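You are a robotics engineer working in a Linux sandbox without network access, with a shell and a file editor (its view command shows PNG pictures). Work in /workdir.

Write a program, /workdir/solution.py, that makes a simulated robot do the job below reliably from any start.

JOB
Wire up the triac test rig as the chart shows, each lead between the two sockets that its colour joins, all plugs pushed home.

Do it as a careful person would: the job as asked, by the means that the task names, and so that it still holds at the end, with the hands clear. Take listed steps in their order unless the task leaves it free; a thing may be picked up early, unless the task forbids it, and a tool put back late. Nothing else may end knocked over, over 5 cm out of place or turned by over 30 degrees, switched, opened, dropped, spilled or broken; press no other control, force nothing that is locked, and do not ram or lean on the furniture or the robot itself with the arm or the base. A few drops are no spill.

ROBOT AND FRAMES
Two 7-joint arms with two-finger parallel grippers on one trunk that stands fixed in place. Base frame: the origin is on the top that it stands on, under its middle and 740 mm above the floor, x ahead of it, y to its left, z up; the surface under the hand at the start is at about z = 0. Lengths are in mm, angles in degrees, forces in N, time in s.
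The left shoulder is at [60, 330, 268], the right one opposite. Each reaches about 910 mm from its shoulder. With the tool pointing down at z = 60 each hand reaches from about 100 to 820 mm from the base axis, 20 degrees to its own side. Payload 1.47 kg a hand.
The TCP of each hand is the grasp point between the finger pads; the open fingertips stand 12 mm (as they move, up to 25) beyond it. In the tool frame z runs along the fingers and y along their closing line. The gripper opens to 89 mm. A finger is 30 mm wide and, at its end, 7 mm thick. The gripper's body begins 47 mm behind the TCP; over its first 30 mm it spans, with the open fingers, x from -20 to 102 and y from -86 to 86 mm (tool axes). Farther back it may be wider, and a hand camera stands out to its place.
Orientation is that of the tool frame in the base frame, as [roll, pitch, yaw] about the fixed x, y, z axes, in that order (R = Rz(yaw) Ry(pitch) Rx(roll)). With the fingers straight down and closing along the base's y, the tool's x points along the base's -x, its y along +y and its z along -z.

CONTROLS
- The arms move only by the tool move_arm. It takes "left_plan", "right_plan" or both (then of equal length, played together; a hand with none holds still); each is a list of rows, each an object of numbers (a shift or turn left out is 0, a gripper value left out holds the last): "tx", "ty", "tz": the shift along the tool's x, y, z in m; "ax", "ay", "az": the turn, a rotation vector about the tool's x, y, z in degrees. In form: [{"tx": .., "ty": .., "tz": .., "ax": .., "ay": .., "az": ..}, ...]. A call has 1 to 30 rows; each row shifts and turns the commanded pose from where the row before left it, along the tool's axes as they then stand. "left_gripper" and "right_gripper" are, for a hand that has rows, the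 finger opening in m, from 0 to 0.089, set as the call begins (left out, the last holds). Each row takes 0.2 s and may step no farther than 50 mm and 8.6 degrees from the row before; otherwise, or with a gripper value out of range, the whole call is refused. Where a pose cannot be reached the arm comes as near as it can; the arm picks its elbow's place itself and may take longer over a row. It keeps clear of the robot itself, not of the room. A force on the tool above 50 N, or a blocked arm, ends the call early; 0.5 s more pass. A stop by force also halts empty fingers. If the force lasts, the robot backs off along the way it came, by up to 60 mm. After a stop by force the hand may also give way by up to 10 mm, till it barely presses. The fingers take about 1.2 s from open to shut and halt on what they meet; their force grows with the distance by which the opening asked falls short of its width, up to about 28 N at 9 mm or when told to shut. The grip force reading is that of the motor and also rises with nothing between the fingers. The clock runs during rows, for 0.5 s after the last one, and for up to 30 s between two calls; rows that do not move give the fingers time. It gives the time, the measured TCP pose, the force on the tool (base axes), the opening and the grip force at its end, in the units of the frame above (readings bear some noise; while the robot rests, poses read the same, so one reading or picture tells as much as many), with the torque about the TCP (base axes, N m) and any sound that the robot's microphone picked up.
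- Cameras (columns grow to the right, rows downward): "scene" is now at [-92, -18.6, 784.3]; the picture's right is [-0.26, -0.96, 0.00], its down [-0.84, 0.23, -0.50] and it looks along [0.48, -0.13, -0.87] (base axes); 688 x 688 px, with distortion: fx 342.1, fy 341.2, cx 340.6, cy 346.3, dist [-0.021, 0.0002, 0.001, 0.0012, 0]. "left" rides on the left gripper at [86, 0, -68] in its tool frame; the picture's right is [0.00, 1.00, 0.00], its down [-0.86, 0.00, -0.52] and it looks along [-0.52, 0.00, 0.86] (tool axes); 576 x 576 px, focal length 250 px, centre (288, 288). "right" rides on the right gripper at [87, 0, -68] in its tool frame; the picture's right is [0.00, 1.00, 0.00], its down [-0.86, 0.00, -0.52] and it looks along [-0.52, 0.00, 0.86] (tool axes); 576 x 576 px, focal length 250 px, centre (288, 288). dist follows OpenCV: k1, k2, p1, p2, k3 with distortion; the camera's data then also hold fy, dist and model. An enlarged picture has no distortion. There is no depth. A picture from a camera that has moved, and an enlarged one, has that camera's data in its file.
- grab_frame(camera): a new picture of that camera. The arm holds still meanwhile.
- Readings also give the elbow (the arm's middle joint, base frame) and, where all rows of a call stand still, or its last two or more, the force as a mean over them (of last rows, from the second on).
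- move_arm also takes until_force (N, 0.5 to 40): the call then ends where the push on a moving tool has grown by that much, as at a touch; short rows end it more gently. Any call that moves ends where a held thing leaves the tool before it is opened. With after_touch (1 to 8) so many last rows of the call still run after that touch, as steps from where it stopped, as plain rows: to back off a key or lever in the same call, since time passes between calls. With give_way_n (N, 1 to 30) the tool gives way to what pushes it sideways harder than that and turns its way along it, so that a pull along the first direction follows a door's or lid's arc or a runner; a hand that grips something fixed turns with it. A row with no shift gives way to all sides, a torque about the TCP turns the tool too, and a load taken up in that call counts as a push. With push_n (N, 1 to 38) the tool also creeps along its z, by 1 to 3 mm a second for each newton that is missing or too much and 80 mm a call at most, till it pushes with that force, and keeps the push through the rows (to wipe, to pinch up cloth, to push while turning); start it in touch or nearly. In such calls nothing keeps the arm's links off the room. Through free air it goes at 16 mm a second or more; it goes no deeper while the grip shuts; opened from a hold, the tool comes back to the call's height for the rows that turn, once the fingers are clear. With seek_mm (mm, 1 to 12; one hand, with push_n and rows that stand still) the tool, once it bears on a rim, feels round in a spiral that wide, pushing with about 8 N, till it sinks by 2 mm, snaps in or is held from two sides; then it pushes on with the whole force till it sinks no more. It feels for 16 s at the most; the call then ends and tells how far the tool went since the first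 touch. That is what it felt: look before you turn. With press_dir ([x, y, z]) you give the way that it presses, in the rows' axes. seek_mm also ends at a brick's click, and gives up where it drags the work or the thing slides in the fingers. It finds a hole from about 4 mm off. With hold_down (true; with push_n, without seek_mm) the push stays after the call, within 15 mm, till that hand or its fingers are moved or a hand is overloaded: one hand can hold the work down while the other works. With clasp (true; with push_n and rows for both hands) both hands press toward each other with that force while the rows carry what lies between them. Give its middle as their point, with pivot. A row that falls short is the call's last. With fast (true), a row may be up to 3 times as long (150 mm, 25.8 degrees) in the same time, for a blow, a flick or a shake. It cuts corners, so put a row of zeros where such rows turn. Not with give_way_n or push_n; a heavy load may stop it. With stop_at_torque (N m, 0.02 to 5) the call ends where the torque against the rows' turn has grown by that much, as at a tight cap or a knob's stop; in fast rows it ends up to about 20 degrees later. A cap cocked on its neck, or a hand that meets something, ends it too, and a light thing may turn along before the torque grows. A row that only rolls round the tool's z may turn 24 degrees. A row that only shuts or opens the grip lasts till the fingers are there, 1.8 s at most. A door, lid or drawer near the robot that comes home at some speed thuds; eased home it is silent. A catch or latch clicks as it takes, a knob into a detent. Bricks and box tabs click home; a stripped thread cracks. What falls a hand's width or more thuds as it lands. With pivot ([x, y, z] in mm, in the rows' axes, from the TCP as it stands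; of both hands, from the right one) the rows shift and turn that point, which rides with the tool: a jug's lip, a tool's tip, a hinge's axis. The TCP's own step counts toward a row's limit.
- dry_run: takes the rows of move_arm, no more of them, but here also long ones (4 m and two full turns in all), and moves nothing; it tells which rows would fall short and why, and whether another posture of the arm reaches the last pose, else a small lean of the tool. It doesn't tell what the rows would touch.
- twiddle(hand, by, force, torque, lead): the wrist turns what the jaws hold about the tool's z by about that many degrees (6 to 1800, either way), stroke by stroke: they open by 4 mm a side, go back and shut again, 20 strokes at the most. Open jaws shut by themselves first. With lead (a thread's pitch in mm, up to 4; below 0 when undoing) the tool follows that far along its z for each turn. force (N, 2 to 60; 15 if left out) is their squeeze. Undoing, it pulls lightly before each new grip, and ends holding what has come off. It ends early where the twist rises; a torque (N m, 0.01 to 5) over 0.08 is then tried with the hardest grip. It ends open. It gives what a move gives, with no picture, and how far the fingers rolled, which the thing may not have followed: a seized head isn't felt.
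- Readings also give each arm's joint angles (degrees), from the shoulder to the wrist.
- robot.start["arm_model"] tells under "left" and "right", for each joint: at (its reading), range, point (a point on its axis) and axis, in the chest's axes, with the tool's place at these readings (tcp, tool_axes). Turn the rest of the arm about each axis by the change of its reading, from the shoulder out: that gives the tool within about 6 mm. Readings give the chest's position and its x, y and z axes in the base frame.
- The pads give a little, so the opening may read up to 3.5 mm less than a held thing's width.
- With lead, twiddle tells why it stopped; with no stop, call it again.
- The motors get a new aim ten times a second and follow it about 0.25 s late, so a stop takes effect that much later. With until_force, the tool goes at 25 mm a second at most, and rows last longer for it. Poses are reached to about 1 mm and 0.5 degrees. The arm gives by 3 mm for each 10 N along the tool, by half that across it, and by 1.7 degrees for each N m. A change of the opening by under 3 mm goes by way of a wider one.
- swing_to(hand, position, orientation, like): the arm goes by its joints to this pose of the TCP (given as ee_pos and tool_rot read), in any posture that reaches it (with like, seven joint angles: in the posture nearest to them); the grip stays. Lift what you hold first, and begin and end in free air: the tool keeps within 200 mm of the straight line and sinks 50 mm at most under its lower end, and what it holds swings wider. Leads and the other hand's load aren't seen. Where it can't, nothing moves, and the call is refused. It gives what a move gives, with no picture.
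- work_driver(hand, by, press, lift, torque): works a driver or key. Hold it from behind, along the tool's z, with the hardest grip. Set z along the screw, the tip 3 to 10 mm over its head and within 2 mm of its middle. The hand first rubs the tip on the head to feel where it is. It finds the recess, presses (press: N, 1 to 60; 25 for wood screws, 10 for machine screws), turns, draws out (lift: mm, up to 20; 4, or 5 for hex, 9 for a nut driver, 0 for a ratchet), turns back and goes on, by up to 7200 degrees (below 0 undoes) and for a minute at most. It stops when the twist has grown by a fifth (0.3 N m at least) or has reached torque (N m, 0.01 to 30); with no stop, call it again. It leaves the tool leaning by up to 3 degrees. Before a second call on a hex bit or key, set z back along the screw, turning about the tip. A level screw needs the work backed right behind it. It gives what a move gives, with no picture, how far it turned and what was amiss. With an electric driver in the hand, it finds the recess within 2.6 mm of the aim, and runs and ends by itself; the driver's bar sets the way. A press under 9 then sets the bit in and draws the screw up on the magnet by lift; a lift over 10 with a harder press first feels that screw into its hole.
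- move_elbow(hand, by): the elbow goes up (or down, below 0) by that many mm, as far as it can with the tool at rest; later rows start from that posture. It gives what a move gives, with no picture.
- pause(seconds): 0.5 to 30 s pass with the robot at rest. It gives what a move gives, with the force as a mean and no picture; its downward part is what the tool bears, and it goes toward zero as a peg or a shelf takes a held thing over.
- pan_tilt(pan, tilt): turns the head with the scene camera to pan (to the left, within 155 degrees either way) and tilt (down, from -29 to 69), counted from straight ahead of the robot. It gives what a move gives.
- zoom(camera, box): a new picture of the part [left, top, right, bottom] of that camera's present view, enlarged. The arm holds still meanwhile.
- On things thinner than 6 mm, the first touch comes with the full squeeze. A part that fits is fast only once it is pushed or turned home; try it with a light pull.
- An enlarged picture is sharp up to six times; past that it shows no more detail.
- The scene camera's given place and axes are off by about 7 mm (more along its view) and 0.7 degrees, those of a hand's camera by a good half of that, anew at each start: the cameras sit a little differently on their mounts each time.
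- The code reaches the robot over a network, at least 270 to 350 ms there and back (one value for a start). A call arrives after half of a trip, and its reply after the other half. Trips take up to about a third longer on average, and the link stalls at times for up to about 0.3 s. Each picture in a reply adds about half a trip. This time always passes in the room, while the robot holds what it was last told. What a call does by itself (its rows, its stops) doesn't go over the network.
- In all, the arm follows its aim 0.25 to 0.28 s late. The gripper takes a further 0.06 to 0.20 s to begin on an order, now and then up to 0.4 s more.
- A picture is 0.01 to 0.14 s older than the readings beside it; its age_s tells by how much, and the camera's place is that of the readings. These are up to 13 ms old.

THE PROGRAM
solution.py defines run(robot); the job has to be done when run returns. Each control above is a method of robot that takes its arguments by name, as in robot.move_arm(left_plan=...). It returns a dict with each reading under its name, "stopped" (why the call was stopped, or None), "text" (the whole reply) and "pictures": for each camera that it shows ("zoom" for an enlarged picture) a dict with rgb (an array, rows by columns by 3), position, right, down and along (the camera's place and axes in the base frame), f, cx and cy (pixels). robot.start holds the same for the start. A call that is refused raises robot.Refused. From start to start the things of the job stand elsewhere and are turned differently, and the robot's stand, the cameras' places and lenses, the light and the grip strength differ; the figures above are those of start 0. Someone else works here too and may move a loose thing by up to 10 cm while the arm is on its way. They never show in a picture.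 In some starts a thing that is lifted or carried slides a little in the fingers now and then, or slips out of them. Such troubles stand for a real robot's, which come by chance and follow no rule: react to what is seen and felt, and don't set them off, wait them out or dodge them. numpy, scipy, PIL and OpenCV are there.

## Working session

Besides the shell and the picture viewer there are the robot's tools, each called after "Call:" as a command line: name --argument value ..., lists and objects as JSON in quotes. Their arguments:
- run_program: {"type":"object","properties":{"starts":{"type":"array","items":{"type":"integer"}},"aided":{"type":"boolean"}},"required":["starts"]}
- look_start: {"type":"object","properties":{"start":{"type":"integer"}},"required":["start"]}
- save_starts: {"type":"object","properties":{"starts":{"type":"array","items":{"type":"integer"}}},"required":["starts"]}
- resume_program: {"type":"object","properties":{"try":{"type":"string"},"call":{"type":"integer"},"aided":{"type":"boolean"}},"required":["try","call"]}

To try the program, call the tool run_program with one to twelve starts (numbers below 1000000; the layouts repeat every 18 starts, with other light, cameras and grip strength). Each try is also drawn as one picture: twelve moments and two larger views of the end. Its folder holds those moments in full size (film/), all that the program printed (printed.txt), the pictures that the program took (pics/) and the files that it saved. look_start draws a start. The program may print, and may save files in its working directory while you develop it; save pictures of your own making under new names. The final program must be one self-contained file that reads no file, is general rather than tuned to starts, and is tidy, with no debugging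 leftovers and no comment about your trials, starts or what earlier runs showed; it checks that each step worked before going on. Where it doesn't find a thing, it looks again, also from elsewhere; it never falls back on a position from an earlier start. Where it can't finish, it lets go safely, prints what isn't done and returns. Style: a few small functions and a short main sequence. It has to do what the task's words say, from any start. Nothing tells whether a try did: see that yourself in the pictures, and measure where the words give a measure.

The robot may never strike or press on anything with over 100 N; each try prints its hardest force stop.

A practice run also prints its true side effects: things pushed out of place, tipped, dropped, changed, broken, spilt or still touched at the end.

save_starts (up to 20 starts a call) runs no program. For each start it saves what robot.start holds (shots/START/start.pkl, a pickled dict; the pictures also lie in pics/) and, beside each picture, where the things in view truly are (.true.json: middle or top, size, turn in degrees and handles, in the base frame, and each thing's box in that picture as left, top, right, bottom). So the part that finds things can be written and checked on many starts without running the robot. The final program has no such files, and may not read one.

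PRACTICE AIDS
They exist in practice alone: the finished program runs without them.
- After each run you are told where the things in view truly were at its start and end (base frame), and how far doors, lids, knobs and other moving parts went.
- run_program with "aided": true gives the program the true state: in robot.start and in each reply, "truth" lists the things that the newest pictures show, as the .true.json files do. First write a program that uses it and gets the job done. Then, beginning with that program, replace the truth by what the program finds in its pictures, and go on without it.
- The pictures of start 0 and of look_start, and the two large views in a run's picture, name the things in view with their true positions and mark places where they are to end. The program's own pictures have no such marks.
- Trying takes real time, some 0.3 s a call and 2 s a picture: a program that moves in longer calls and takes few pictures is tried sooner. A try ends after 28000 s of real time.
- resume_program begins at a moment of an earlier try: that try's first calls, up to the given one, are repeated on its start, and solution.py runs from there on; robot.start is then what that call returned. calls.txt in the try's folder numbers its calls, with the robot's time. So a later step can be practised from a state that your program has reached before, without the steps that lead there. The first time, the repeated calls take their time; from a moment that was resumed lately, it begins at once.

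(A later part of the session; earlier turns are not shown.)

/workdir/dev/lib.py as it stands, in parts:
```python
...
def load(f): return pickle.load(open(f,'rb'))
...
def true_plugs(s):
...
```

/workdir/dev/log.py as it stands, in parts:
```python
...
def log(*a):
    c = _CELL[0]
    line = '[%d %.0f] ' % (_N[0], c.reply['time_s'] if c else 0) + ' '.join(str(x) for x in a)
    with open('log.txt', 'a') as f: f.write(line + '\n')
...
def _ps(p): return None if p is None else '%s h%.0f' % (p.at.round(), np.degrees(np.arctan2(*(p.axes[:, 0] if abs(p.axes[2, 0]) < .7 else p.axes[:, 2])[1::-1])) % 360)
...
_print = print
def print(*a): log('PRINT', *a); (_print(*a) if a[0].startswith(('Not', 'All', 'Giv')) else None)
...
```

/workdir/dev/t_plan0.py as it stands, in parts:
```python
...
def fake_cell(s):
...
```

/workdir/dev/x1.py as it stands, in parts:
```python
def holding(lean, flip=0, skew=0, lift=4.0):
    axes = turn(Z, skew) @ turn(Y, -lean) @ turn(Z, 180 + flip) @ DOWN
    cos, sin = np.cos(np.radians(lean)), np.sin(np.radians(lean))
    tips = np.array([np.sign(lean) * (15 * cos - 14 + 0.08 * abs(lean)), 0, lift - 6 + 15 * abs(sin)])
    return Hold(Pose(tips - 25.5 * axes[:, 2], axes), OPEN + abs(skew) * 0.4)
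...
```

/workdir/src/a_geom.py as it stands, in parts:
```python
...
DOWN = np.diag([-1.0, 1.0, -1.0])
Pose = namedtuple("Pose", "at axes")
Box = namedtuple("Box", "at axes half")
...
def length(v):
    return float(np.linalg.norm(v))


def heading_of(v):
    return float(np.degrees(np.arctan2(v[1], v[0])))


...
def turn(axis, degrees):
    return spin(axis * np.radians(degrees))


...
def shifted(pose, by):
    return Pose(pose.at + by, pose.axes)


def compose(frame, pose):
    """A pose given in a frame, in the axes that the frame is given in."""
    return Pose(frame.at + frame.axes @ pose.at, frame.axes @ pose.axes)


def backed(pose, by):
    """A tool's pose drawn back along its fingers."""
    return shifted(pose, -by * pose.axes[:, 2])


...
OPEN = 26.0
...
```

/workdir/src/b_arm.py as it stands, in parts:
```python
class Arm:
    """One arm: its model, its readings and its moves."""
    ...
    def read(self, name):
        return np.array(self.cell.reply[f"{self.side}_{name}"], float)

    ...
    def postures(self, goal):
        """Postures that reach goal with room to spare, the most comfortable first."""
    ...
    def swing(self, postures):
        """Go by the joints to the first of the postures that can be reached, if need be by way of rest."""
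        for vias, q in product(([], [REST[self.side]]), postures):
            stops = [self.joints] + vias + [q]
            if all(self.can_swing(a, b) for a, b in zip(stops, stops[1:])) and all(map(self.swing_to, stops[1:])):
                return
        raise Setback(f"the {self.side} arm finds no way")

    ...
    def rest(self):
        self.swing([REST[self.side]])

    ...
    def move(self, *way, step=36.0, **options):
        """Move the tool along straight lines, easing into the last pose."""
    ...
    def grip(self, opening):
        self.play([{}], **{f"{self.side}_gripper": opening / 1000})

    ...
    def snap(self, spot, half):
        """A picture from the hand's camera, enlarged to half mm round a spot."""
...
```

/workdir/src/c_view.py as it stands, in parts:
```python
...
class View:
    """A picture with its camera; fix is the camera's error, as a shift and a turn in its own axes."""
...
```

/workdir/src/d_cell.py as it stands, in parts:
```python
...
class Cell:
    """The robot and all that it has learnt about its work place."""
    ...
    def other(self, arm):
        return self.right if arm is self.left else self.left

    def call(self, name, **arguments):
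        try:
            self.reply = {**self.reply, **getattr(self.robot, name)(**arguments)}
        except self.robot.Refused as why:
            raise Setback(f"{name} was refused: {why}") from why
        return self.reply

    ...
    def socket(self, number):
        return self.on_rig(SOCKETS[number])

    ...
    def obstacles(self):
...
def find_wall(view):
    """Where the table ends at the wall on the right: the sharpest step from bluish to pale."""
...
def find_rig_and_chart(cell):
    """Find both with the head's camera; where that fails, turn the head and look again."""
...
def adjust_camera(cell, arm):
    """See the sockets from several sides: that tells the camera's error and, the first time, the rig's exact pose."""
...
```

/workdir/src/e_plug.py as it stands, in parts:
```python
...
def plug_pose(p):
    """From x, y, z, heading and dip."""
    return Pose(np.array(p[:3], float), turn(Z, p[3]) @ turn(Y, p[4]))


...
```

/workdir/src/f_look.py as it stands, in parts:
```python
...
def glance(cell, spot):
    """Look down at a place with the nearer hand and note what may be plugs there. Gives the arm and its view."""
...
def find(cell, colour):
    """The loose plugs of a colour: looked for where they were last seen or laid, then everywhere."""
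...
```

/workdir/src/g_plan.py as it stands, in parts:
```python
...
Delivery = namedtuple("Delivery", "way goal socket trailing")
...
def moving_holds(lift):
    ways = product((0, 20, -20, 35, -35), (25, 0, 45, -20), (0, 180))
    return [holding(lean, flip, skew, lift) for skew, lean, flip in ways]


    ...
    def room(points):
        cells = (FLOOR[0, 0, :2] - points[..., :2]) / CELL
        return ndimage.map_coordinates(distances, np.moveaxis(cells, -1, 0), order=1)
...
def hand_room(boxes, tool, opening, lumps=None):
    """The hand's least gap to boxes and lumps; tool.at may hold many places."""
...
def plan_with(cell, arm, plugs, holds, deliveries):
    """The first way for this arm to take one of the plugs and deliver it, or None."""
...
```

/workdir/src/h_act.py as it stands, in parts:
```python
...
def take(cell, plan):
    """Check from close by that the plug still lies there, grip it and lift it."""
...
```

View /workdir/start0/pics/000_scene.png

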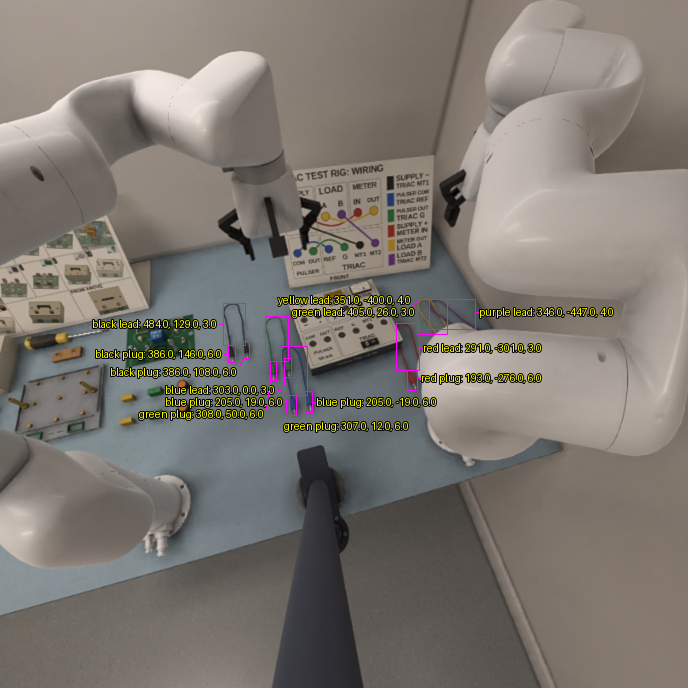

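```bash
cd /workdir
cat dev/lib.py; cat dev/t_plan0.py; cat dev/v.py; cat dev/build.sh; ls; ls shots 2>/dev/null | head -30
```

```text
import sys,time,glob,pickle; sys.path.insert(0,'/workdir/dev')
exec(''.join(open(f).read() for f in sorted(glob.glob('/workdir/src/*.py'))))
np.set_printoptions(precision=1,suppress=True,linewidth=170)
def load(f): return pickle.load(open(f,'rb'))
def tile(ims,cols,out='/tmp/a.png',size=None):
    ims=[np.clip(i,0,255).astype(np.uint8) for i in ims]; ims=[np.dstack([i]*3) if i.ndim==2 else i for i in ims]
    if size: ims=[cv2.resize(i,None,fx=size/max(i.shape[:2]),fy=size/max(i.shape[:2]),interpolation=cv2.INTER_AREA) for i in ims]
    h=max(i.shape[0] for i in ims); w=max(i.shape[1] for i in ims)
    ims=[np.pad(i,((0,h-i.shape[0]),(0,w-i.shape[1]),(0,0))) for i in ims]
    while len(ims)%cols: ims.append(np.zeros_like(ims[0]))
    cv2.imwrite(out,np.vstack([np.hstack(ims[i:i+cols]) for i in range(0,len(ims),cols)])[...,::-1])
def data(s): return load(f'/workdir/runs/{"012" if s<9 else "013"}_start{s}/data.pkl')
def calibrated(s):
    D=data(s); hv=View(D['head'][0],on_hand=False)
    hs=see_sockets(hv,np.array([380.,-160,PANEL]),(220,320),1.0); rig=compose(rows_pose(hs),Pose(-SOCKETS.mean(0),np.eye(3)))
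    S=[(v,see_sockets(v,rig.at,(110,150),.5)) for v in (View(D['cal%d'%k][0]) for k in range(3))]
    lf,rig=calibrate(S,rig,False)
    hf,_=calibrate([(hv,hs)],rig,True)
    v=View(D['calr'][0]); rf,_=calibrate([(v,see_sockets(v,rig.at,(110,150),.5))],rig,True)
    V={k:View(p,hf if k.startswith('head') else rf if k.startswith(('right','calr')) else lf,not k.startswith('head')) for k,(p,_) in D.items()}
    W={c:np.median(V[c].colours(sheet(rig.at,X,Y,(60,100),4)),(0,1)) for c in('cal0','calr','head')}
    for k,v in V.items(): v.white=W['head' if k.startswith('head') else 'calr' if k.startswith(('right','calr')) else 'cal0']
    return D,V,rig,(lf,rf,hf)
def true_plugs(s):
    import json
    T={}
    D=data(s); lists=[r.get('truth',[]) for _,r in D.values()]+[json.load(open(f'/workdir/shots/{s}/pics/000_{c}.true.json'))['things'] for c in('scene','left','right')]
    for l in lists:
        for t in l:
            if t['name'].endswith(' plug'):
                a=np.radians(t['yaw']+270); T[tuple(np.round(np.array(t['centre'])[:2]/6))]=(t['name'].split()[0],np.array(t['centre']),np.array([np.cos(a),np.sin(a),0]),t['tilt'])
    return list(T.values())
exec(open('/workdir/dev/lib.py').read())
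class Fake:
    class Refused(Exception): pass
def fake_cell(s):
    D,V,rig,fx=calibrated(s)
    r=Fake(); r.start=load(f'/workdir/shots/{s}/start.pkl')
    c=Cell(r); c.rig=rig
    c.wall=find_wall(View(r.start['pictures']['right'],fx[1]))+4
    up=turn(Y,30)@Z
    dots=two_rows(round_marks(V['head'],sheet(np.array([590,-100.,125]),up,Y,(260,420),1.5),24),up,Y,45)
    read_chart(c,V['head'],dots)
    for k in('left0','right0','cal0','leftz0','rightz0'): note_floor(c,[V[k]])
    return c,V
if __name__=='__main__':
  ims=[]
  for s in eval(sys.argv[1]):
    c,V=fake_cell(s); print(s,'wall',c.wall,'rig',c.rig.at,'chart',c.chart.at, list(c.wiring.values())==[[1,4],[2,5],[7,9],[6,8],[3,11],[0,10]])
    print('   rest',{n:[p.at[:2].astype(int).tolist()+[round(heading_of(p.axes[:,0]))] for p in islice(resting_places(c,[m],c.socket(n)),2)] for n,m in((1,4),(2,5),(3,11))})
    ims.append(~c.covered*255)
    for side,spot,cols in(('right',np.array([280,-380,0.]),("red","yellow","purple")),('left',np.array([280,120,0.]),("black","blue","green"))):
        vs=[V[side+'z0'],V[side+'z1']]; note_floor(c,vs)
        for col in cols:
            plugs=[]
            for at,h in plug_spots(vs[0],col,spot,260):
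                p=vs[1].sees(at+CROSS).all() and settle(c,col,vs,rough_plug(vs,col,at,h))
                if p: plugs.append(p)
            if not plugs: print('  ',col,'none'); continue
            t=time.time()
            try:
                p=make_plan(c,sorted(plugs,key=lambda p:p.crowding))
                print('  ',col,'%.0fs'%(time.time()-t),p.arm.side[0],p.plug.numbers[:4].astype(int),'cr%.2f'%p.plug.crowding,p.hold.pose.axes[:,2],p.delivery.socket,p.delivery.goal.at[:2].round(),round(heading_of(p.delivery.goal.axes@[1,0,1])),p.delivery.trailing.at[:2].round(),round(heading_of(p.delivery.trailing.axes[:,0])))
            except Setback as e: print('  ',col,len(plugs),'%.1fs'%(time.time()-t),'FAIL',[p.numbers for p in plugs])
  tile(ims,2)
import sys,cv2,numpy as np,glob,os
run=sys.argv[1]; cols=int(sys.argv[2]); size=int(sys.argv[3]); ims=[]
if os.path.exists('/tmp/a.png'): os.remove('/tmp/a.png')
for t in sys.argv[4:]:
    r=run
    if ':' in t: r,t=t.split(':'); r=run.split('_')[0]+'_start'+r
    fs=sorted(glob.glob(f'/workdir/runs/{r}/v[0-9]*.png')); f=next((f for f in fs if int(f[-8:-4])>=int(t)),fs[-1])
    im=cv2.resize(cv2.imread(f),(size,size),interpolation=cv2.INTER_AREA); cv2.putText(im,r.split('t')[-1]+':'+str(int(f[-8:-4])),(4,18),0,.6,(0,0,255),2); ims.append(im)
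while len(ims)%cols: ims.append(ims[0]*0)
cv2.imwrite('/tmp/a.png',np.vstack([np.hstack(ims[i:i+cols]) for i in range(0,len(ims),cols)]))
#!/bin/bash
# build.sh [extra dev files]
cd /workdir && cat src/*.py "$@" > solution.py && python -c "import ast;ast.parse(open('solution.py').read())" && wc -l solution.py
dev
pics
runs
shots
solution.py
src
start0
0
1
10
11
12
13
14
15
16
17
2
3
4
5
6
7
8
9
```

```bash
cd /workdir; cat > dev/t_lay.py <<'E'
exec(open('/workdir/dev/t_plan0.py').read().split("if __name__")[0])
L={}
for s in range(18):
    c,V=fake_cell(s); L[s]=(tuple(c.rig),c.wall,tuple(c.chart),true_plugs(s))
    print(s,'rig',c.rig.at[:2].round(),'yaw %.0f'%heading_of(c.rig.axes[:,0]),'wall',c.wall,'chart',c.chart.at.round(),'%.0f'%heading_of(c.chart.axes[:,0]), ' '.join('%s%d,%d'%(p[0][:2] if p[0]!='black' else 'k',*p[1][:2]) for p in sorted(L[s][3],key=lambda p:-p[1][1]) ))
pickle.dump(L,open('/workdir/dev/layouts.pkl','wb'))
E
python dev/t_lay.py
```

```text
0 rig [ 381. -153.] yaw 4 wall -542.0 chart [ 647. -262.  113.] -6 k386,146 k386,108 gr308,50 bl205,19 gr307,12 bl205,-19 re193,-276 re194,-314 ye251,-392 ye258,-430
1 rig [360. -97.] yaw -3 wall -490.0 chart [619.  -2. 113.] -2 k270,246 k259,209 bl359,115 bl362,77 gr174,-42 gr152,-74 re260,-254 re274,-289 ye153,-292 ye167,-327
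2 rig [364. -90.] yaw -1 wall -490.0 chart [603. -64. 113.] 0 k195,177 bl314,167 k179,143 bl301,131 gr198,60 gr201,22 re389,-268 re403,-304 ye207,-342 ye209,-380
3 rig [326. -99.] yaw 8 wall -490.0 chart [603. -15. 113.] 9 k169,254 k187,220 bl207,181 bl207,143 gr164,9 gr146,-25 re364,-269 re363,-307 ye279,-328 ye289,-364
4 rig [ 411. -197.] yaw -7 wall -590.0 chart [ 673. -198.  113.] -1 k246,178 k252,140 gr253,17 bl163,-2 gr253,-25 bl175,-38 re195,-262 re199,-299 ye254,-399 ye272,-432
5 rig [ 380. -155.] yaw 3 wall -542.0 chart [ 635. -115.  113.] -2 k310,197 k291,164 gr371,44 bl164,16 gr388,10 bl155,-21 re167,-222 re186,-255 ye196,-377 ye203,-415
6 rig [ 381. -107.] yaw -4 wall -490.0 chart [ 647. -203.  113.] -4 k199,205 bl314,192 k182,171 bl323,155 gr167,61 gr175,24 re208,-234 re216,-271 ye182,-333 ye200,-366 pu279,-398
7 rig [ 397. -105.] yaw 4 wall -490.0 chart [ 665. -114.  113.] -7 k182,258 k203,226 bl209,166 bl207,128 gr199,34 gr184,-1 re240,-251 re255,-286 ye184,-320 ye180,-358
8 rig [ 358. -102.] yaw -4 wall -490.0 chart [677.   8. 113.] -4 k195,266 k202,229 bl171,157 bl172,119 gr173,22 gr197,-8 re183,-173 re159,-203 ye305,-325 ye295,-362
9 rig [ 363. -187.] yaw 1 wall -590.0 chart [ 615. -195.  113.] 6 k198,152 k193,114 gr277,-5 bl97,-35 gr281,-42 bl111,-70 re175,-328 re158,-362 ye235,-414 ye243,-451
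10 rig [343. -94.] yaw -2 wall -490.0 chart [628. -76. 113.] 5 k314,270 k295,237 bl421,162 bl410,126 gr247,121 gr257,85 re343,-269 ye228,-289 re355,-305 ye204,-319
11 rig [ 343. -107.] yaw -2 wall -490.0 chart [638. -14. 113.] -7 bl293,171 bl289,133 k145,112 k146,74 gr181,19 gr188,-18 re176,-183 re164,-219 ye208,-289 ye191,-325
12 rig [ 327. -102.] yaw 2 wall -490.0 chart [660. -89. 113.] -4 k214,220 k209,182 bl137,111 gr214,91 bl145,74 gr222,54 re275,-264 ye154,-274 re276,-302 ye159,-311
13 rig [354. -90.] yaw 3 wall -490.0 chart [650. -56. 113.] 11 k373,239 k362,203 bl292,171 bl302,134 gr191,62 gr189,24 re162,-208 re179,-243 ye225,-305 ye237,-341
14 rig [404. -92.] yaw -2 wall -492.0 chart [672. -98. 113.] 4 k196,221 k185,185 gr261,93 bl139,58 gr261,55 bl158,25 re343,-258 re335,-295 ye200,-339 ye200,-377
15 rig [ 365. -260.] yaw -3 wall -642.0 chart [ 613. -246.  113.] -2 k322,88 bl217,58 k317,50 bl212,20 gr261,-62 gr285,-92 re163,-363 re187,-393 ye143,-470 ye167,-499
16 rig [ 386. -104.] yaw -1 wall -490.0 chart [ 658. -117.  113.] 11 k201,192 bl270,174 k194,154 bl273,134 gr362,84 gr364,47 re210,-249 re223,-285 ye371,-314 ye379,-351
17 rig [ 351. -103.] yaw -1 wall -490.0 chart [635. -38. 113.] -14 k233,265 k251,232 bl405,162 bl389,127 gr255,98 gr259,60 re254,-259 re263,-296 ye181,-307 ye184,-345 pu303,-412
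```

```bash
cd /workdir; cat > dev/t_ins.py <<'E'
exec(open('/workdir/dev/lib.py').read())
class Fake:
    class Refused(Exception): pass
LAY=load('/workdir/dev/layouts.pkl')
def fcell(s):
    r=Fake(); r.start=load(f'/workdir/shots/{s}/start.pkl'); c=Cell(r)
    rig,c.wall,chart,_=LAY[s]; c.rig=Pose(*rig); c.chart=Box(*chart); return c
def upright(a=37,corner=(11,7)):
    axes=turn(Y,a-90)@turn(Z,180)@DOWN
    return Pose(np.array([corner[0],0,corner[1]])-axes@[15,0,25.5],axes)
if __name__=='__main__':
  H=upright(); print(H)
  for s in (3,4,14,15):
    c=fcell(s); print(s,c.rig.at,c.wall)
    for arm,socks,heads in((c.left,(0,3,6,7),(180,150,120,90)),(c.right,(4,5,8,11),(150,180,205,230,260))):
        for n in socks:
            out=[]
            for h in heads:
                g=compose(plug_pose([*(c.socket(n)+14*Z),h,90]),H); q=arm.postures(g)
                out.append('%d:%s'%(h,'-' if not q else '%d/%.0f %s'%(len(q),arm.room([q[0]]),q[0].round().astype(int).tolist())))
            print(' ',arm.side[0],n,' | '.join(out).replace(', ',','))
E
python dev/t_ins.py
```

```text
Pose(at=array([-18.4,   0. ,  10.4]), axes=array([[ 0.6, -0. ,  0.8],
       [-0. , -1. ,  0. ],
       [ 0.8, -0. , -0.6]]))
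3 [326.3 -98.6  48. ] -490.0
  l 0 180:7/25 [46,4,13,145,-75,33,-55] | 150:7/25 [59,2,-13,147,-117,10,-50] | 120:7/25 [83,12,-51,159,-50,-32,-152] | 90:7/25 [35,2,7,148,83,26,57]
  l 3 180:7/25 [76,20,-11,125,-60,35,-64] | 150:7/25 [65,16,-10,131,-91,12,-67] | 120:5/25 [23,21,39,142,32,-20,141] | 90:7/25 [42,16,11,130,80,19,68]
  l 6 180:7/25 [58,0,13,149,-67,39,-51] | 150:7/25 [69,-5,-11,155,-103,18,-54] | 120:- | 90:7/25 [68,-5,-13,155,96,19,54]
  l 7 180:7/25 [69,6,4,142,-65,40,-53] | 150:7/25 [57,1,5,149,-98,19,-56] | 120:- | 90:7/25 [63,1,-4,149,97,19,56]
  r 4 150:7/25 [58,-6,-11,156,-65,42,-48] | 180:3/25 [-16,-19,48,162,-99,6,-48] | 205:- | 230:- | 260:3/19 [14,-9,3,160,74,34,52]
  r 5 150:7/25 [46,-10,-6,161,-70,38,-50] | 180:2/25 [8,-16,15,165,-111,11,-48] | 205:- | 230:1/8 [24,-16,1,166,106,16,52] | 260:3/25 [-20,-11,28,160,71,43,48]
  r 8 150:7/25 [60,-4,9,153,-50,50,-42] | 180:5/25 [59,-15,2,166,-75,33,-53] | 205:1/16 [37,-18,9,167,-114,11,-48] | 230:- | 260:2/16 [33,-19,10,169,94,24,56]
  r 11 150:- | 180:- | 205:- | 230:- | 260:-
4 [ 410.7 -197.4   48. ] -590.0
  l 0 180:7/25 [50,25,5,116,-67,34,-70] | 150:7/25 [39,23,6,121,-91,11,-79] | 120:5/25 [17,27,31,132,10,-11,151] | 90:7/25 [45,24,-3,118,70,30,72]
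  l 3 180:7/25 [62,40,2,93,-54,43,-77] | 150:7/25 [87,39,-33,111,-11,4,-133] | 120:6/25 [52,34,7,113,32,-4,144] | 90:7/25 [48,35,4,103,59,23,89]
  l 6 180:7/25 [73,19,-11,126,-62,33,-65] | 150:7/25 [62,16,-12,130,-94,10,-67] | 120:6/25 [21,20,33,144,14,-18,155] | 90:7/25 [39,16,11,130,77,21,68]
  l 7 180:7/25 [57,24,9,118,-65,41,-64] | 150:7/25 [52,19,4,126,-88,16,-72] | 120:7/25 [35,22,24,138,21,-16,153] | 90:7/25 [59,20,-6,125,81,23,70]
  r 4 150:7/25 [15,-7,3,157,-84,27,-54] | 180:3/8 [-20,1,48,172,34,-30,172] | 205:1/25 [61,8,-73,168,-53,-35,-159] | 230:4/25 [10,-7,-6,158,86,25,54] | 260:6/25 [0,1,-7,147,57,46,47]
  r 5 150:7/25 [23,-9,-13,160,-92,25,-54] | 180:- | 205:1/25 [31,-9,-24,158,122,8,42] | 230:4/25 [-5,-8,1,158,80,30,53] | 260:6/25 [-8,2,-5,146,53,49,45]
  r 8 150:7/25 [50,-9,-8,159,-68,40,-49] | 180:2/25 [30,-15,-4,165,-105,17,-53] | 205:- | 230:2/25 [31,-14,-3,164,111,13,50] | 260:5/25 [6,-10,6,160,71,37,50]
  r 11 150:- | 180:- | 205:- | 230:- | 260:5/25 [-2,-12,-13,161,51,47,45]
14 [403.7 -92.3  48. ] -492.0
  l 0 180:7/25 [48,12,-2,135,-79,26,-63] | 150:6/25 [45,15,9,147,45,-23,155] | 120:7/25 [48,11,-5,136,106,11,61] | 90:7/25 [28,13,5,133,70,32,61]
  l 3 180:7/25 [52,25,6,117,-67,36,-68] | 150:7/25 [54,22,-8,122,-88,7,-77] | 120:5/25 [21,25,28,135,8,-13,155] | 90:7/25 [49,23,-5,120,73,28,71]
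  l 6 180:7/25 [44,5,12,144,-77,31,-56] | 150:7/25 [55,4,-12,144,-121,8,-48] | 120:7/25 [70,13,-42,155,-55,-32,-151] | 90:7/25 [27,4,12,145,79,27,57]
  l 7 180:7/25 [58,9,2,138,-72,33,-58] | 150:7/25 [82,9,-35,139,-112,6,-51] | 120:5/25 [65,14,-30,152,-48,-28,-152] | 90:7/25 [53,8,-9,141,83,27,59]
  r 4 150:7/25 [26,2,12,147,-69,37,-53] | 180:7/25 [37,-2,-12,152,-106,16,-53] | 205:- | 230:2/25 [16,-2,10,152,107,15,53] | 260:5/25 [26,2,-13,147,70,37,53]
  r 5 150:7/25 [41,-2,-9,152,-74,34,-53] | 180:7/25 [19,-5,-1,154,-116,12,-49] | 205:- | 230:3/25 [7,-5,12,156,100,19,54] | 260:5/21 [18,1,-12,149,65,40,51]
  r 8 150:7/25 [53,4,4,144,-57,46,-47] | 180:7/25 [46,-4,1,155,-85,26,-55] | 205:- | 230:7/25 [73,3,-48,169,-35,-30,-168] | 260:4/25 [35,-4,-2,155,86,26,55]
  r 11 150:7/23 [48,-12,-6,162,-68,40,-49] | 180:2/22 [14,-19,12,168,-107,12,-51] | 205:- | 230:- | 260:3/25 [-16,-14,25,162,73,43,48]
15 [ 364.9 -259.6   48. ] -642.0
  l 0 180:7/25 [60,29,5,109,-61,41,-69] | 150:7/25 [102,34,-43,127,2,-3,-143] | 120:6/25 [48,26,0,127,-39,-12,-152] | 90:7/25 [52,25,1,117,72,22,77]
  l 3 180:6/10 [68,47,3,80,-50,51,-78] | 150:7/25 [68,39,-6,98,-54,20,-98] | 120:6/25 [52,38,5,105,-39,0,-146] | 90:7/25 [54,38,7,98,53,18,100]
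  l 6 180:6/24 [64,25,9,116,-61,45,-61] | 150:7/25 [58,19,5,126,-83,21,-71] | 120:4/25 [82,23,-30,136,-42,-18,-137] | 90:6/25 [65,19,-4,126,85,18,71]
  l 7 180:- | 150:7/25 [66,24,0,119,-76,21,-76] | 120:6/25 [65,25,6,130,36,-14,152] | 90:7/25 [58,23,6,120,79,14,78]
  r 4 150:3/25 [8,-17,-2,168,-95,21,-55] | 180:- | 205:1/25 [10,-17,-6,167,112,12,49] | 230:7/25 [-11,-14,-1,164,75,33,52] | 260:7/25 [-11,-3,-8,151,50,50,42]
  r 5 150:2/25 [-6,-18,1,168,-106,15,-53] | 180:- | 205:3/25 [-5,-18,-2,168,99,18,54] | 230:7/25 [-26,-12,5,162,69,39,50] | 260:7/25 [-21,-1,-5,149,46,54,39]
  r 8 150:- | 180:- | 205:- | 230:- | 260:4/25 [-10,-20,6,169,60,46,46]
  r 11 150:- | 180:- | 205:- | 230:- | 260:7/25 [-22,-13,-10,161,40,54,38]
```

```bash
cd /workdir; cat > dev/t_ins2.py <<'E'
exec(open('/workdir/dev/t_ins.py').read().split("if __name__")[0])
H=upright()
order=[(1,4),(2,5),(3,11),(0,10),(6,8),(7,9)] if sys.argv[1]=='a' else [(1,4),(2,5),(7,9),(6,8),(0,10),(3,11)]
heads=list(range(60,351,10))
print('      ',''.join('%4d'%h for h in heads))
cells=[fcell(s) for s in range(18)]
for pair in order:
    for side,n in zip(('left','right'),pair):
        row=[]
        for h in heads:
            k=0
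            if (side=='left' and h<=220) or (side=='right' and h>=130):
              for c in cells:
                arm=getattr(c,side); g=compose(plug_pose([*(c.socket(n)+14*Z),h+heading_of(c.rig.axes[:,0]),90]),H)
                k+= hand_room(c.obstacles(),g,24)>0 and bool(arm.postures(g))
            row.append(k)
        print(side[0],'%4d'%n,''.join('%4d'%k for k in row),flush=True)
    for c in cells: c.plugged.update({n:None for n in pair})
E
python dev/t_ins2.py a > /tmp/a.txt & python dev/t_ins2.py b > /tmp/b.txt; wait; cat /tmp/a.txt /tmp/b.txt
```

```text
         60  70  80  90 100 110 120 130 140 150 160 170 180 190 200 210 220 230 240 250 260 270 280 290 300 310 320 330 340 350
l    1   18  18  18  18  18  18  18  18  18  18  18  18  18  18  18  18  18   0   0   0   0   0   0   0   0   0   0   0   0   0
r    4    0   0   0   0   0   0   0  18  18  18  18  17  13   7   1   5  10  15  18  18  18  18  18  18  18  18  18  16  13  11
l    2    0   0  18  18  18   0   0   0   0   0  18  18  18  18  18  18  18   0   0   0   0   0   0   0   0   0   0   0   0   0
r    5    0   0   0   0   0   0   0   0   0   0  17  16  12   1   1   3   8  18  18  18  18  18  18  18  18  18  18  16  13  13
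l    3    0   0  18  18  18   0   0   0   0   0  18  18  18  18  18   0   0   0   0   0   0   0   0   0   0   0   0   0   0   0
r   11    0   0   0   0   0   0   0  17  16  11   4   2   2   0   0   0   0   1   6   8  12  18  18  18  18  18  18  18  18  18
l    0   18  18  18  18  18  18  18  18  18  18  18  18  18  18  18   0   0   0   0   0   0   0   0   0   0   0   0   0   0   0
r   10    0   0   0   0   0   0   0  17  17  16  12   8   6   5   0   0   0   0   0   0  15  18  18   0   0   0   0   0  18  18
l    6   18  18  18  18  18  17  15  12  18  18  18  18  18  18  17  17  17   0   0   0   0   0   0   0   0   0   0   0   0   0
r    8    0   0   0   0   0   0   0  18  18  17  17  16  16  16  11   1   0   0   5  16   0   0   0   0   0   0   0  18  18  18
l    7    0   0  18  18  18   0   0   0   0   0  18  18  17  17  17   0   0   0   0   0   0   0   0   0   0   0   0   0   0   0
r    9    0   0   0   0   0   0   0   0   0   0  16  16  14  10   6   0   0   0   0   0  17  18  18   0   0   0   0   0  18  18
         60  70  80  90 100 110 120 130 140 150 160 170 180 190 200 210 220 230 240 250 260 270 280 290 300 310 320 330 340 350
l    1   18  18  18  18  18  18  18  18  18  18  18  18  18  18  18  18  18   0   0   0   0   0   0   0   0   0   0   0   0   0
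r    4    0   0   0   0   0   0   0  18  18  18  18  17  13   7   1   5  10  15  18  18  18  18  18  18  18  18  18  16  13  11
l    2    0   0  18  18  18   0   0   0   0   0  18  18  18  18  18  18  18   0   0   0   0   0   0   0   0   0   0   0   0   0
r    5    0   0   0   0   0   0   0   0   0   0  17  16  12   1   1   3   8  18  18  18  18  18  18  18  18  18  18  16  13  13
l    7   18  18  18  18  18  18  18  18  18  18  18  18  17  17  17  16  16   0   0   0   0   0   0   0   0   0   0   0   0   0
r    9    0   0   0   0   0   0   0  18  17  17  16  16  14  10   6   0   0   3   6  12  17  18  18  18  18   0   0  18  18  18
l    6   18  18  18  18  18  17  15  12  18  18  18  18  18  18  17   0   0   0   0   0   0   0   0   0   0   0   0   0   0   0
r    8    0   0   0   0   0   0   0   0   0   0  17  16  16  16  11   0   0   0   0   0  18  18  18   0   0   0   0   0  18  18
l    0   18  18  18  18  18  18  18  18  18  18  18  18  18  18  18   0   0   0   0   0   0   0   0   0   0   0   0   0   0   0
r   10    0   0   0   0   0   0   0   0   0   0  12   8   6   5   0   0   0   1   4  10  15  18  18  18  18  18  18  18  18  18
l    3    0   0   0   0   0   0   0   0   0   0  18  18  18  18  18   0   0   0   0   0   0   0   0   0   0   0   0   0   0   0
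r   11    0   0   0   0   0   0   0   0   0   0   4   2   2   0   0   0   0   1   6   8  12  18  18  18  18  18  18  18  18  18
```

```bash
cd /workdir; python - <<'E'
import pickle,glob
for f in sorted(glob.glob('runs/015_start1/v*.pkl'))[-8:-2]:
    d=pickle.load(open(f,'rb')); print(f,[t for t in d[4] if t['name']=='blue plug'][:2])
E
python dev/v.py 015_start1 3 500 41 56 109
```

```text
runs/015_start1/v0046.pkl [{'name': 'blue plug', 'centre': [285.0, -36.0, 59.0], 'size': [12.0, 12.0, 52.0], 'yaw': -8.0, 'tilt': 106, 'foot_top_z': [46.0, 71.0]}, {'name': 'blue plug', 'centre': [367.0, 214.0, 9.0], 'size': [12.0, 12.0, 52.0], 'yaw': 142.0, 'tilt': 95, 'foot_top_z': [1.0, 17.0]}]
runs/015_start1/v0049.pkl [{'name': 'blue plug', 'centre': [285.0, -36.0, 56.0], 'size': [12.0, 12.0, 52.0], 'yaw': -8.0, 'tilt': 95, 'foot_top_z': [47.0, 64.0]}, {'name': 'blue plug', 'centre': [367.0, 214.0, 9.0], 'size': [12.0, 12.0, 52.0], 'yaw': 142.0, 'tilt': 95, 'foot_top_z': [1.0, 17.0]}]
runs/015_start1/v0053.pkl [{'name': 'blue plug', 'centre': [285.0, -35.0, 100.0], 'size': [12.0, 12.0, 52.0], 'yaw': -8.0, 'tilt': 94, 'foot_top_z': [92.0, 109.0]}, {'name': 'blue plug', 'centre': [367.0, 214.0, 9.0], 'size': [12.0, 12.0, 52.0], 'yaw': 142.0, 'tilt': 95, 'foot_top_z': [1.0, 17.0]}]
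runs/015_start1/v0056.pkl [{'name': 'blue plug', 'centre': [396.0, -43.0, 81.0], 'size': [12.0, 12.0, 52.0], 'yaw': -89.0, 'tilt': 5, 'foot_top_z': [54.0, 107.0]}, {'name': 'blue plug', 'centre': [365.0, 199.0, 6.0], 'size': [12.0, 12.0, 52.0], 'yaw': -75.0, 'tilt': 89, 'foot_top_z': [0.0, 13.0]}]
runs/015_start1/v0105.pkl [{'name': 'blue plug', 'centre': [394.0, -81.0, 81.0], 'size': [12.0, 12.0, 52.0], 'yaw': -91.0, 'tilt': 5, 'foot_top_z': [54.0, 108.0]}, {'name': 'blue plug', 'centre': [399.0, 168.0, 9.0], 'size': [12.0, 12.0, 52.0], 'yaw': 180.0, 'tilt': 73, 'foot_top_z': [-4.0, 23.0]}]
runs/015_start1/v0114.pkl [{'name': 'blue plug', 'centre': [396.0, -78.0, 62.0], 'size': [12.0, 12.0, 52.0], 'yaw': -90.0, 'tilt': 1, 'foot_top_z': [36.0, 89.0]}, {'name': 'blue plug', 'centre': [399.0, 168.0, 9.0], 'size': [12.0, 12.0, 52.0], 'yaw': 180.0, 'tilt': 73, 'foot_top_z': [-4.0, 23.0]}]
```

View /tmp/a.png

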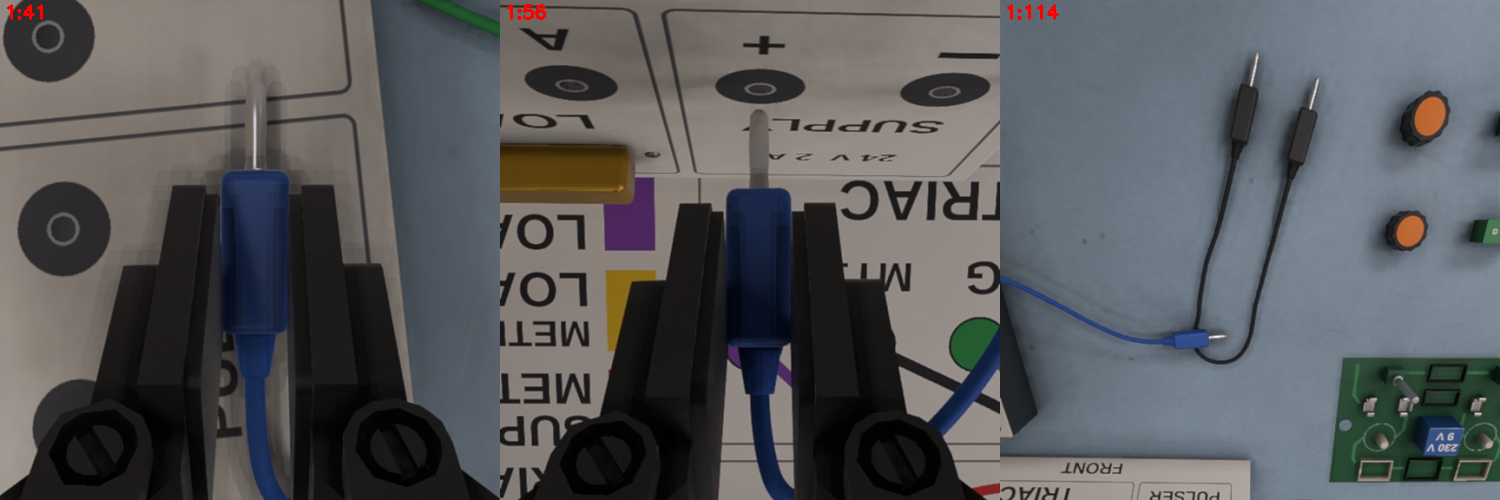

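```bash
cd /workdir; cat > dev/x2.py <<'E'

def upright(a=37,corner=(11,7)):
    axes=turn(Y,a-90)@turn(Z,180)@DOWN
    return Pose(np.array([corner[0],0,corner[1]])-axes@[15,0,25.5],axes)
def low_truth(colour, near, r=110):
    ts=[t for t in _CELL[0].reply.get('truth') or [] if t['name']==colour+' plug' and length(np.array(t['centre'])-near)<r]
    return ts[0] if ts else None
def watch(arm, colour, spot, n, half=110):
    out=[]; last=None
    for k in range(n):
        arm.snap(spot, half); t=low_truth(colour, spot)
        if t: last=t; out.append('%.1f:%d,%d,%d t%d y%d'%(_CELL[0].reply['time_s'],*t['centre'],t['tilt'],t['yaw']))
    log('WATCH', ' | '.join(out)); return last
def try_catch(cell, B, colour, C, h0):
    H=upright()
    view=lambda at,h,d: backed(compose(plug_pose([*at,h,90]),H),d)
    qs=B.postures(view(C,h0,150)); B.grip(36); B.swing(qs)
    t=watch(B,colour,C,12)
    at=np.array(t['centre'])+4*Z
    for h in (h0-35,h0+35,h0):
        B.move(view(at,h,90)); t=watch(B,colour,at,1,55)
    at=np.array(t['centre'])+4*Z
    B.move(view(at,h0,20)); B.move(view(at,h0,0),step=10); watch(B,colour,at,1,45)
    B.grip(0); watch(B,colour,at,2,45); log('CAUGHT',at,B.read('opening'),B.read('gripper_force'))
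    return at
def run(robot):
  try:
    cell = Cell(robot); L,R = cell.left,cell.right
    k = int(abs(robot.start['right_ee_pos'][0] * 10 + robot.start['left_ee_pos'][1] * 10))
    cell.wall = find_wall(View(robot.start["pictures"]["right"])) + 10
    cell.call("move_arm", left_plan=[{}], right_plan=[{}], left_gripper=OPEN / 1000, right_gripper=OPEN / 1000)
    L.rest(); R.rest(); find_rig_and_chart(cell); adjust_camera(cell, L); adjust_camera(cell, R)
    glance(cell, np.array([270., 120, 0]))
    colour = ['blue','black','green'][k%3]; log('COLOUR',colour)
    plugs = find(cell, colour)
    C=np.array([370.,40,130])
    def deliveries(cell, colour, start):
        for h in (heading_of(start.axes[:,0])+d for d in (0,40,-40)):
            g=plug_pose([*(C+55*turn(Z,h)@X+294*Z),h,0]); yield Delivery([], g, None, None)
    plan = plan_with(cell, L, plugs, lambda lift: [holding(0,f,0,lift) for f in (0,180)]+moving_holds(lift), deliveries)
    take(cell, plan); hold = L.load[1]
    L.move(compose(plan.delivery.goal,hold.pose),step=25); log('hanger',_ps(plan.delivery.goal))
    at=try_catch(cell,R,colour,C,270)
    H=upright()
    g=plan.delivery.goal
    L.move(compose(Pose(at+170*Y+130*Z,g.axes),hold.pose),step=25)
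    C2=np.array([370.,-20,130])
    R.move(compose(plug_pose([*(C2+245*Z-47*Y),270,90]),H),step=25)
    L.move(compose(Pose(C2+90*Y+60*Z,g.axes),hold.pose),step=25)
    L.grip(36); L.move(shifted(L.pose,50*Z+60*Y))
    _room=Arm.room
    Arm.room=lambda self,p,opening=OPEN,beside=None: _room(self,p,opening,self.cell.other(self).joints)
    try_catch(cell,L,colour,C2,90)
  except Exception:
    log(traceback.format_exc()); _print(traceback.format_exc()[-300:])
E
sed -i 's/^CAP = .*/CAP = 260/' dev/log.py; dev/build.sh dev/log.py dev/x2.py
```

```text
1249 solution.py
```

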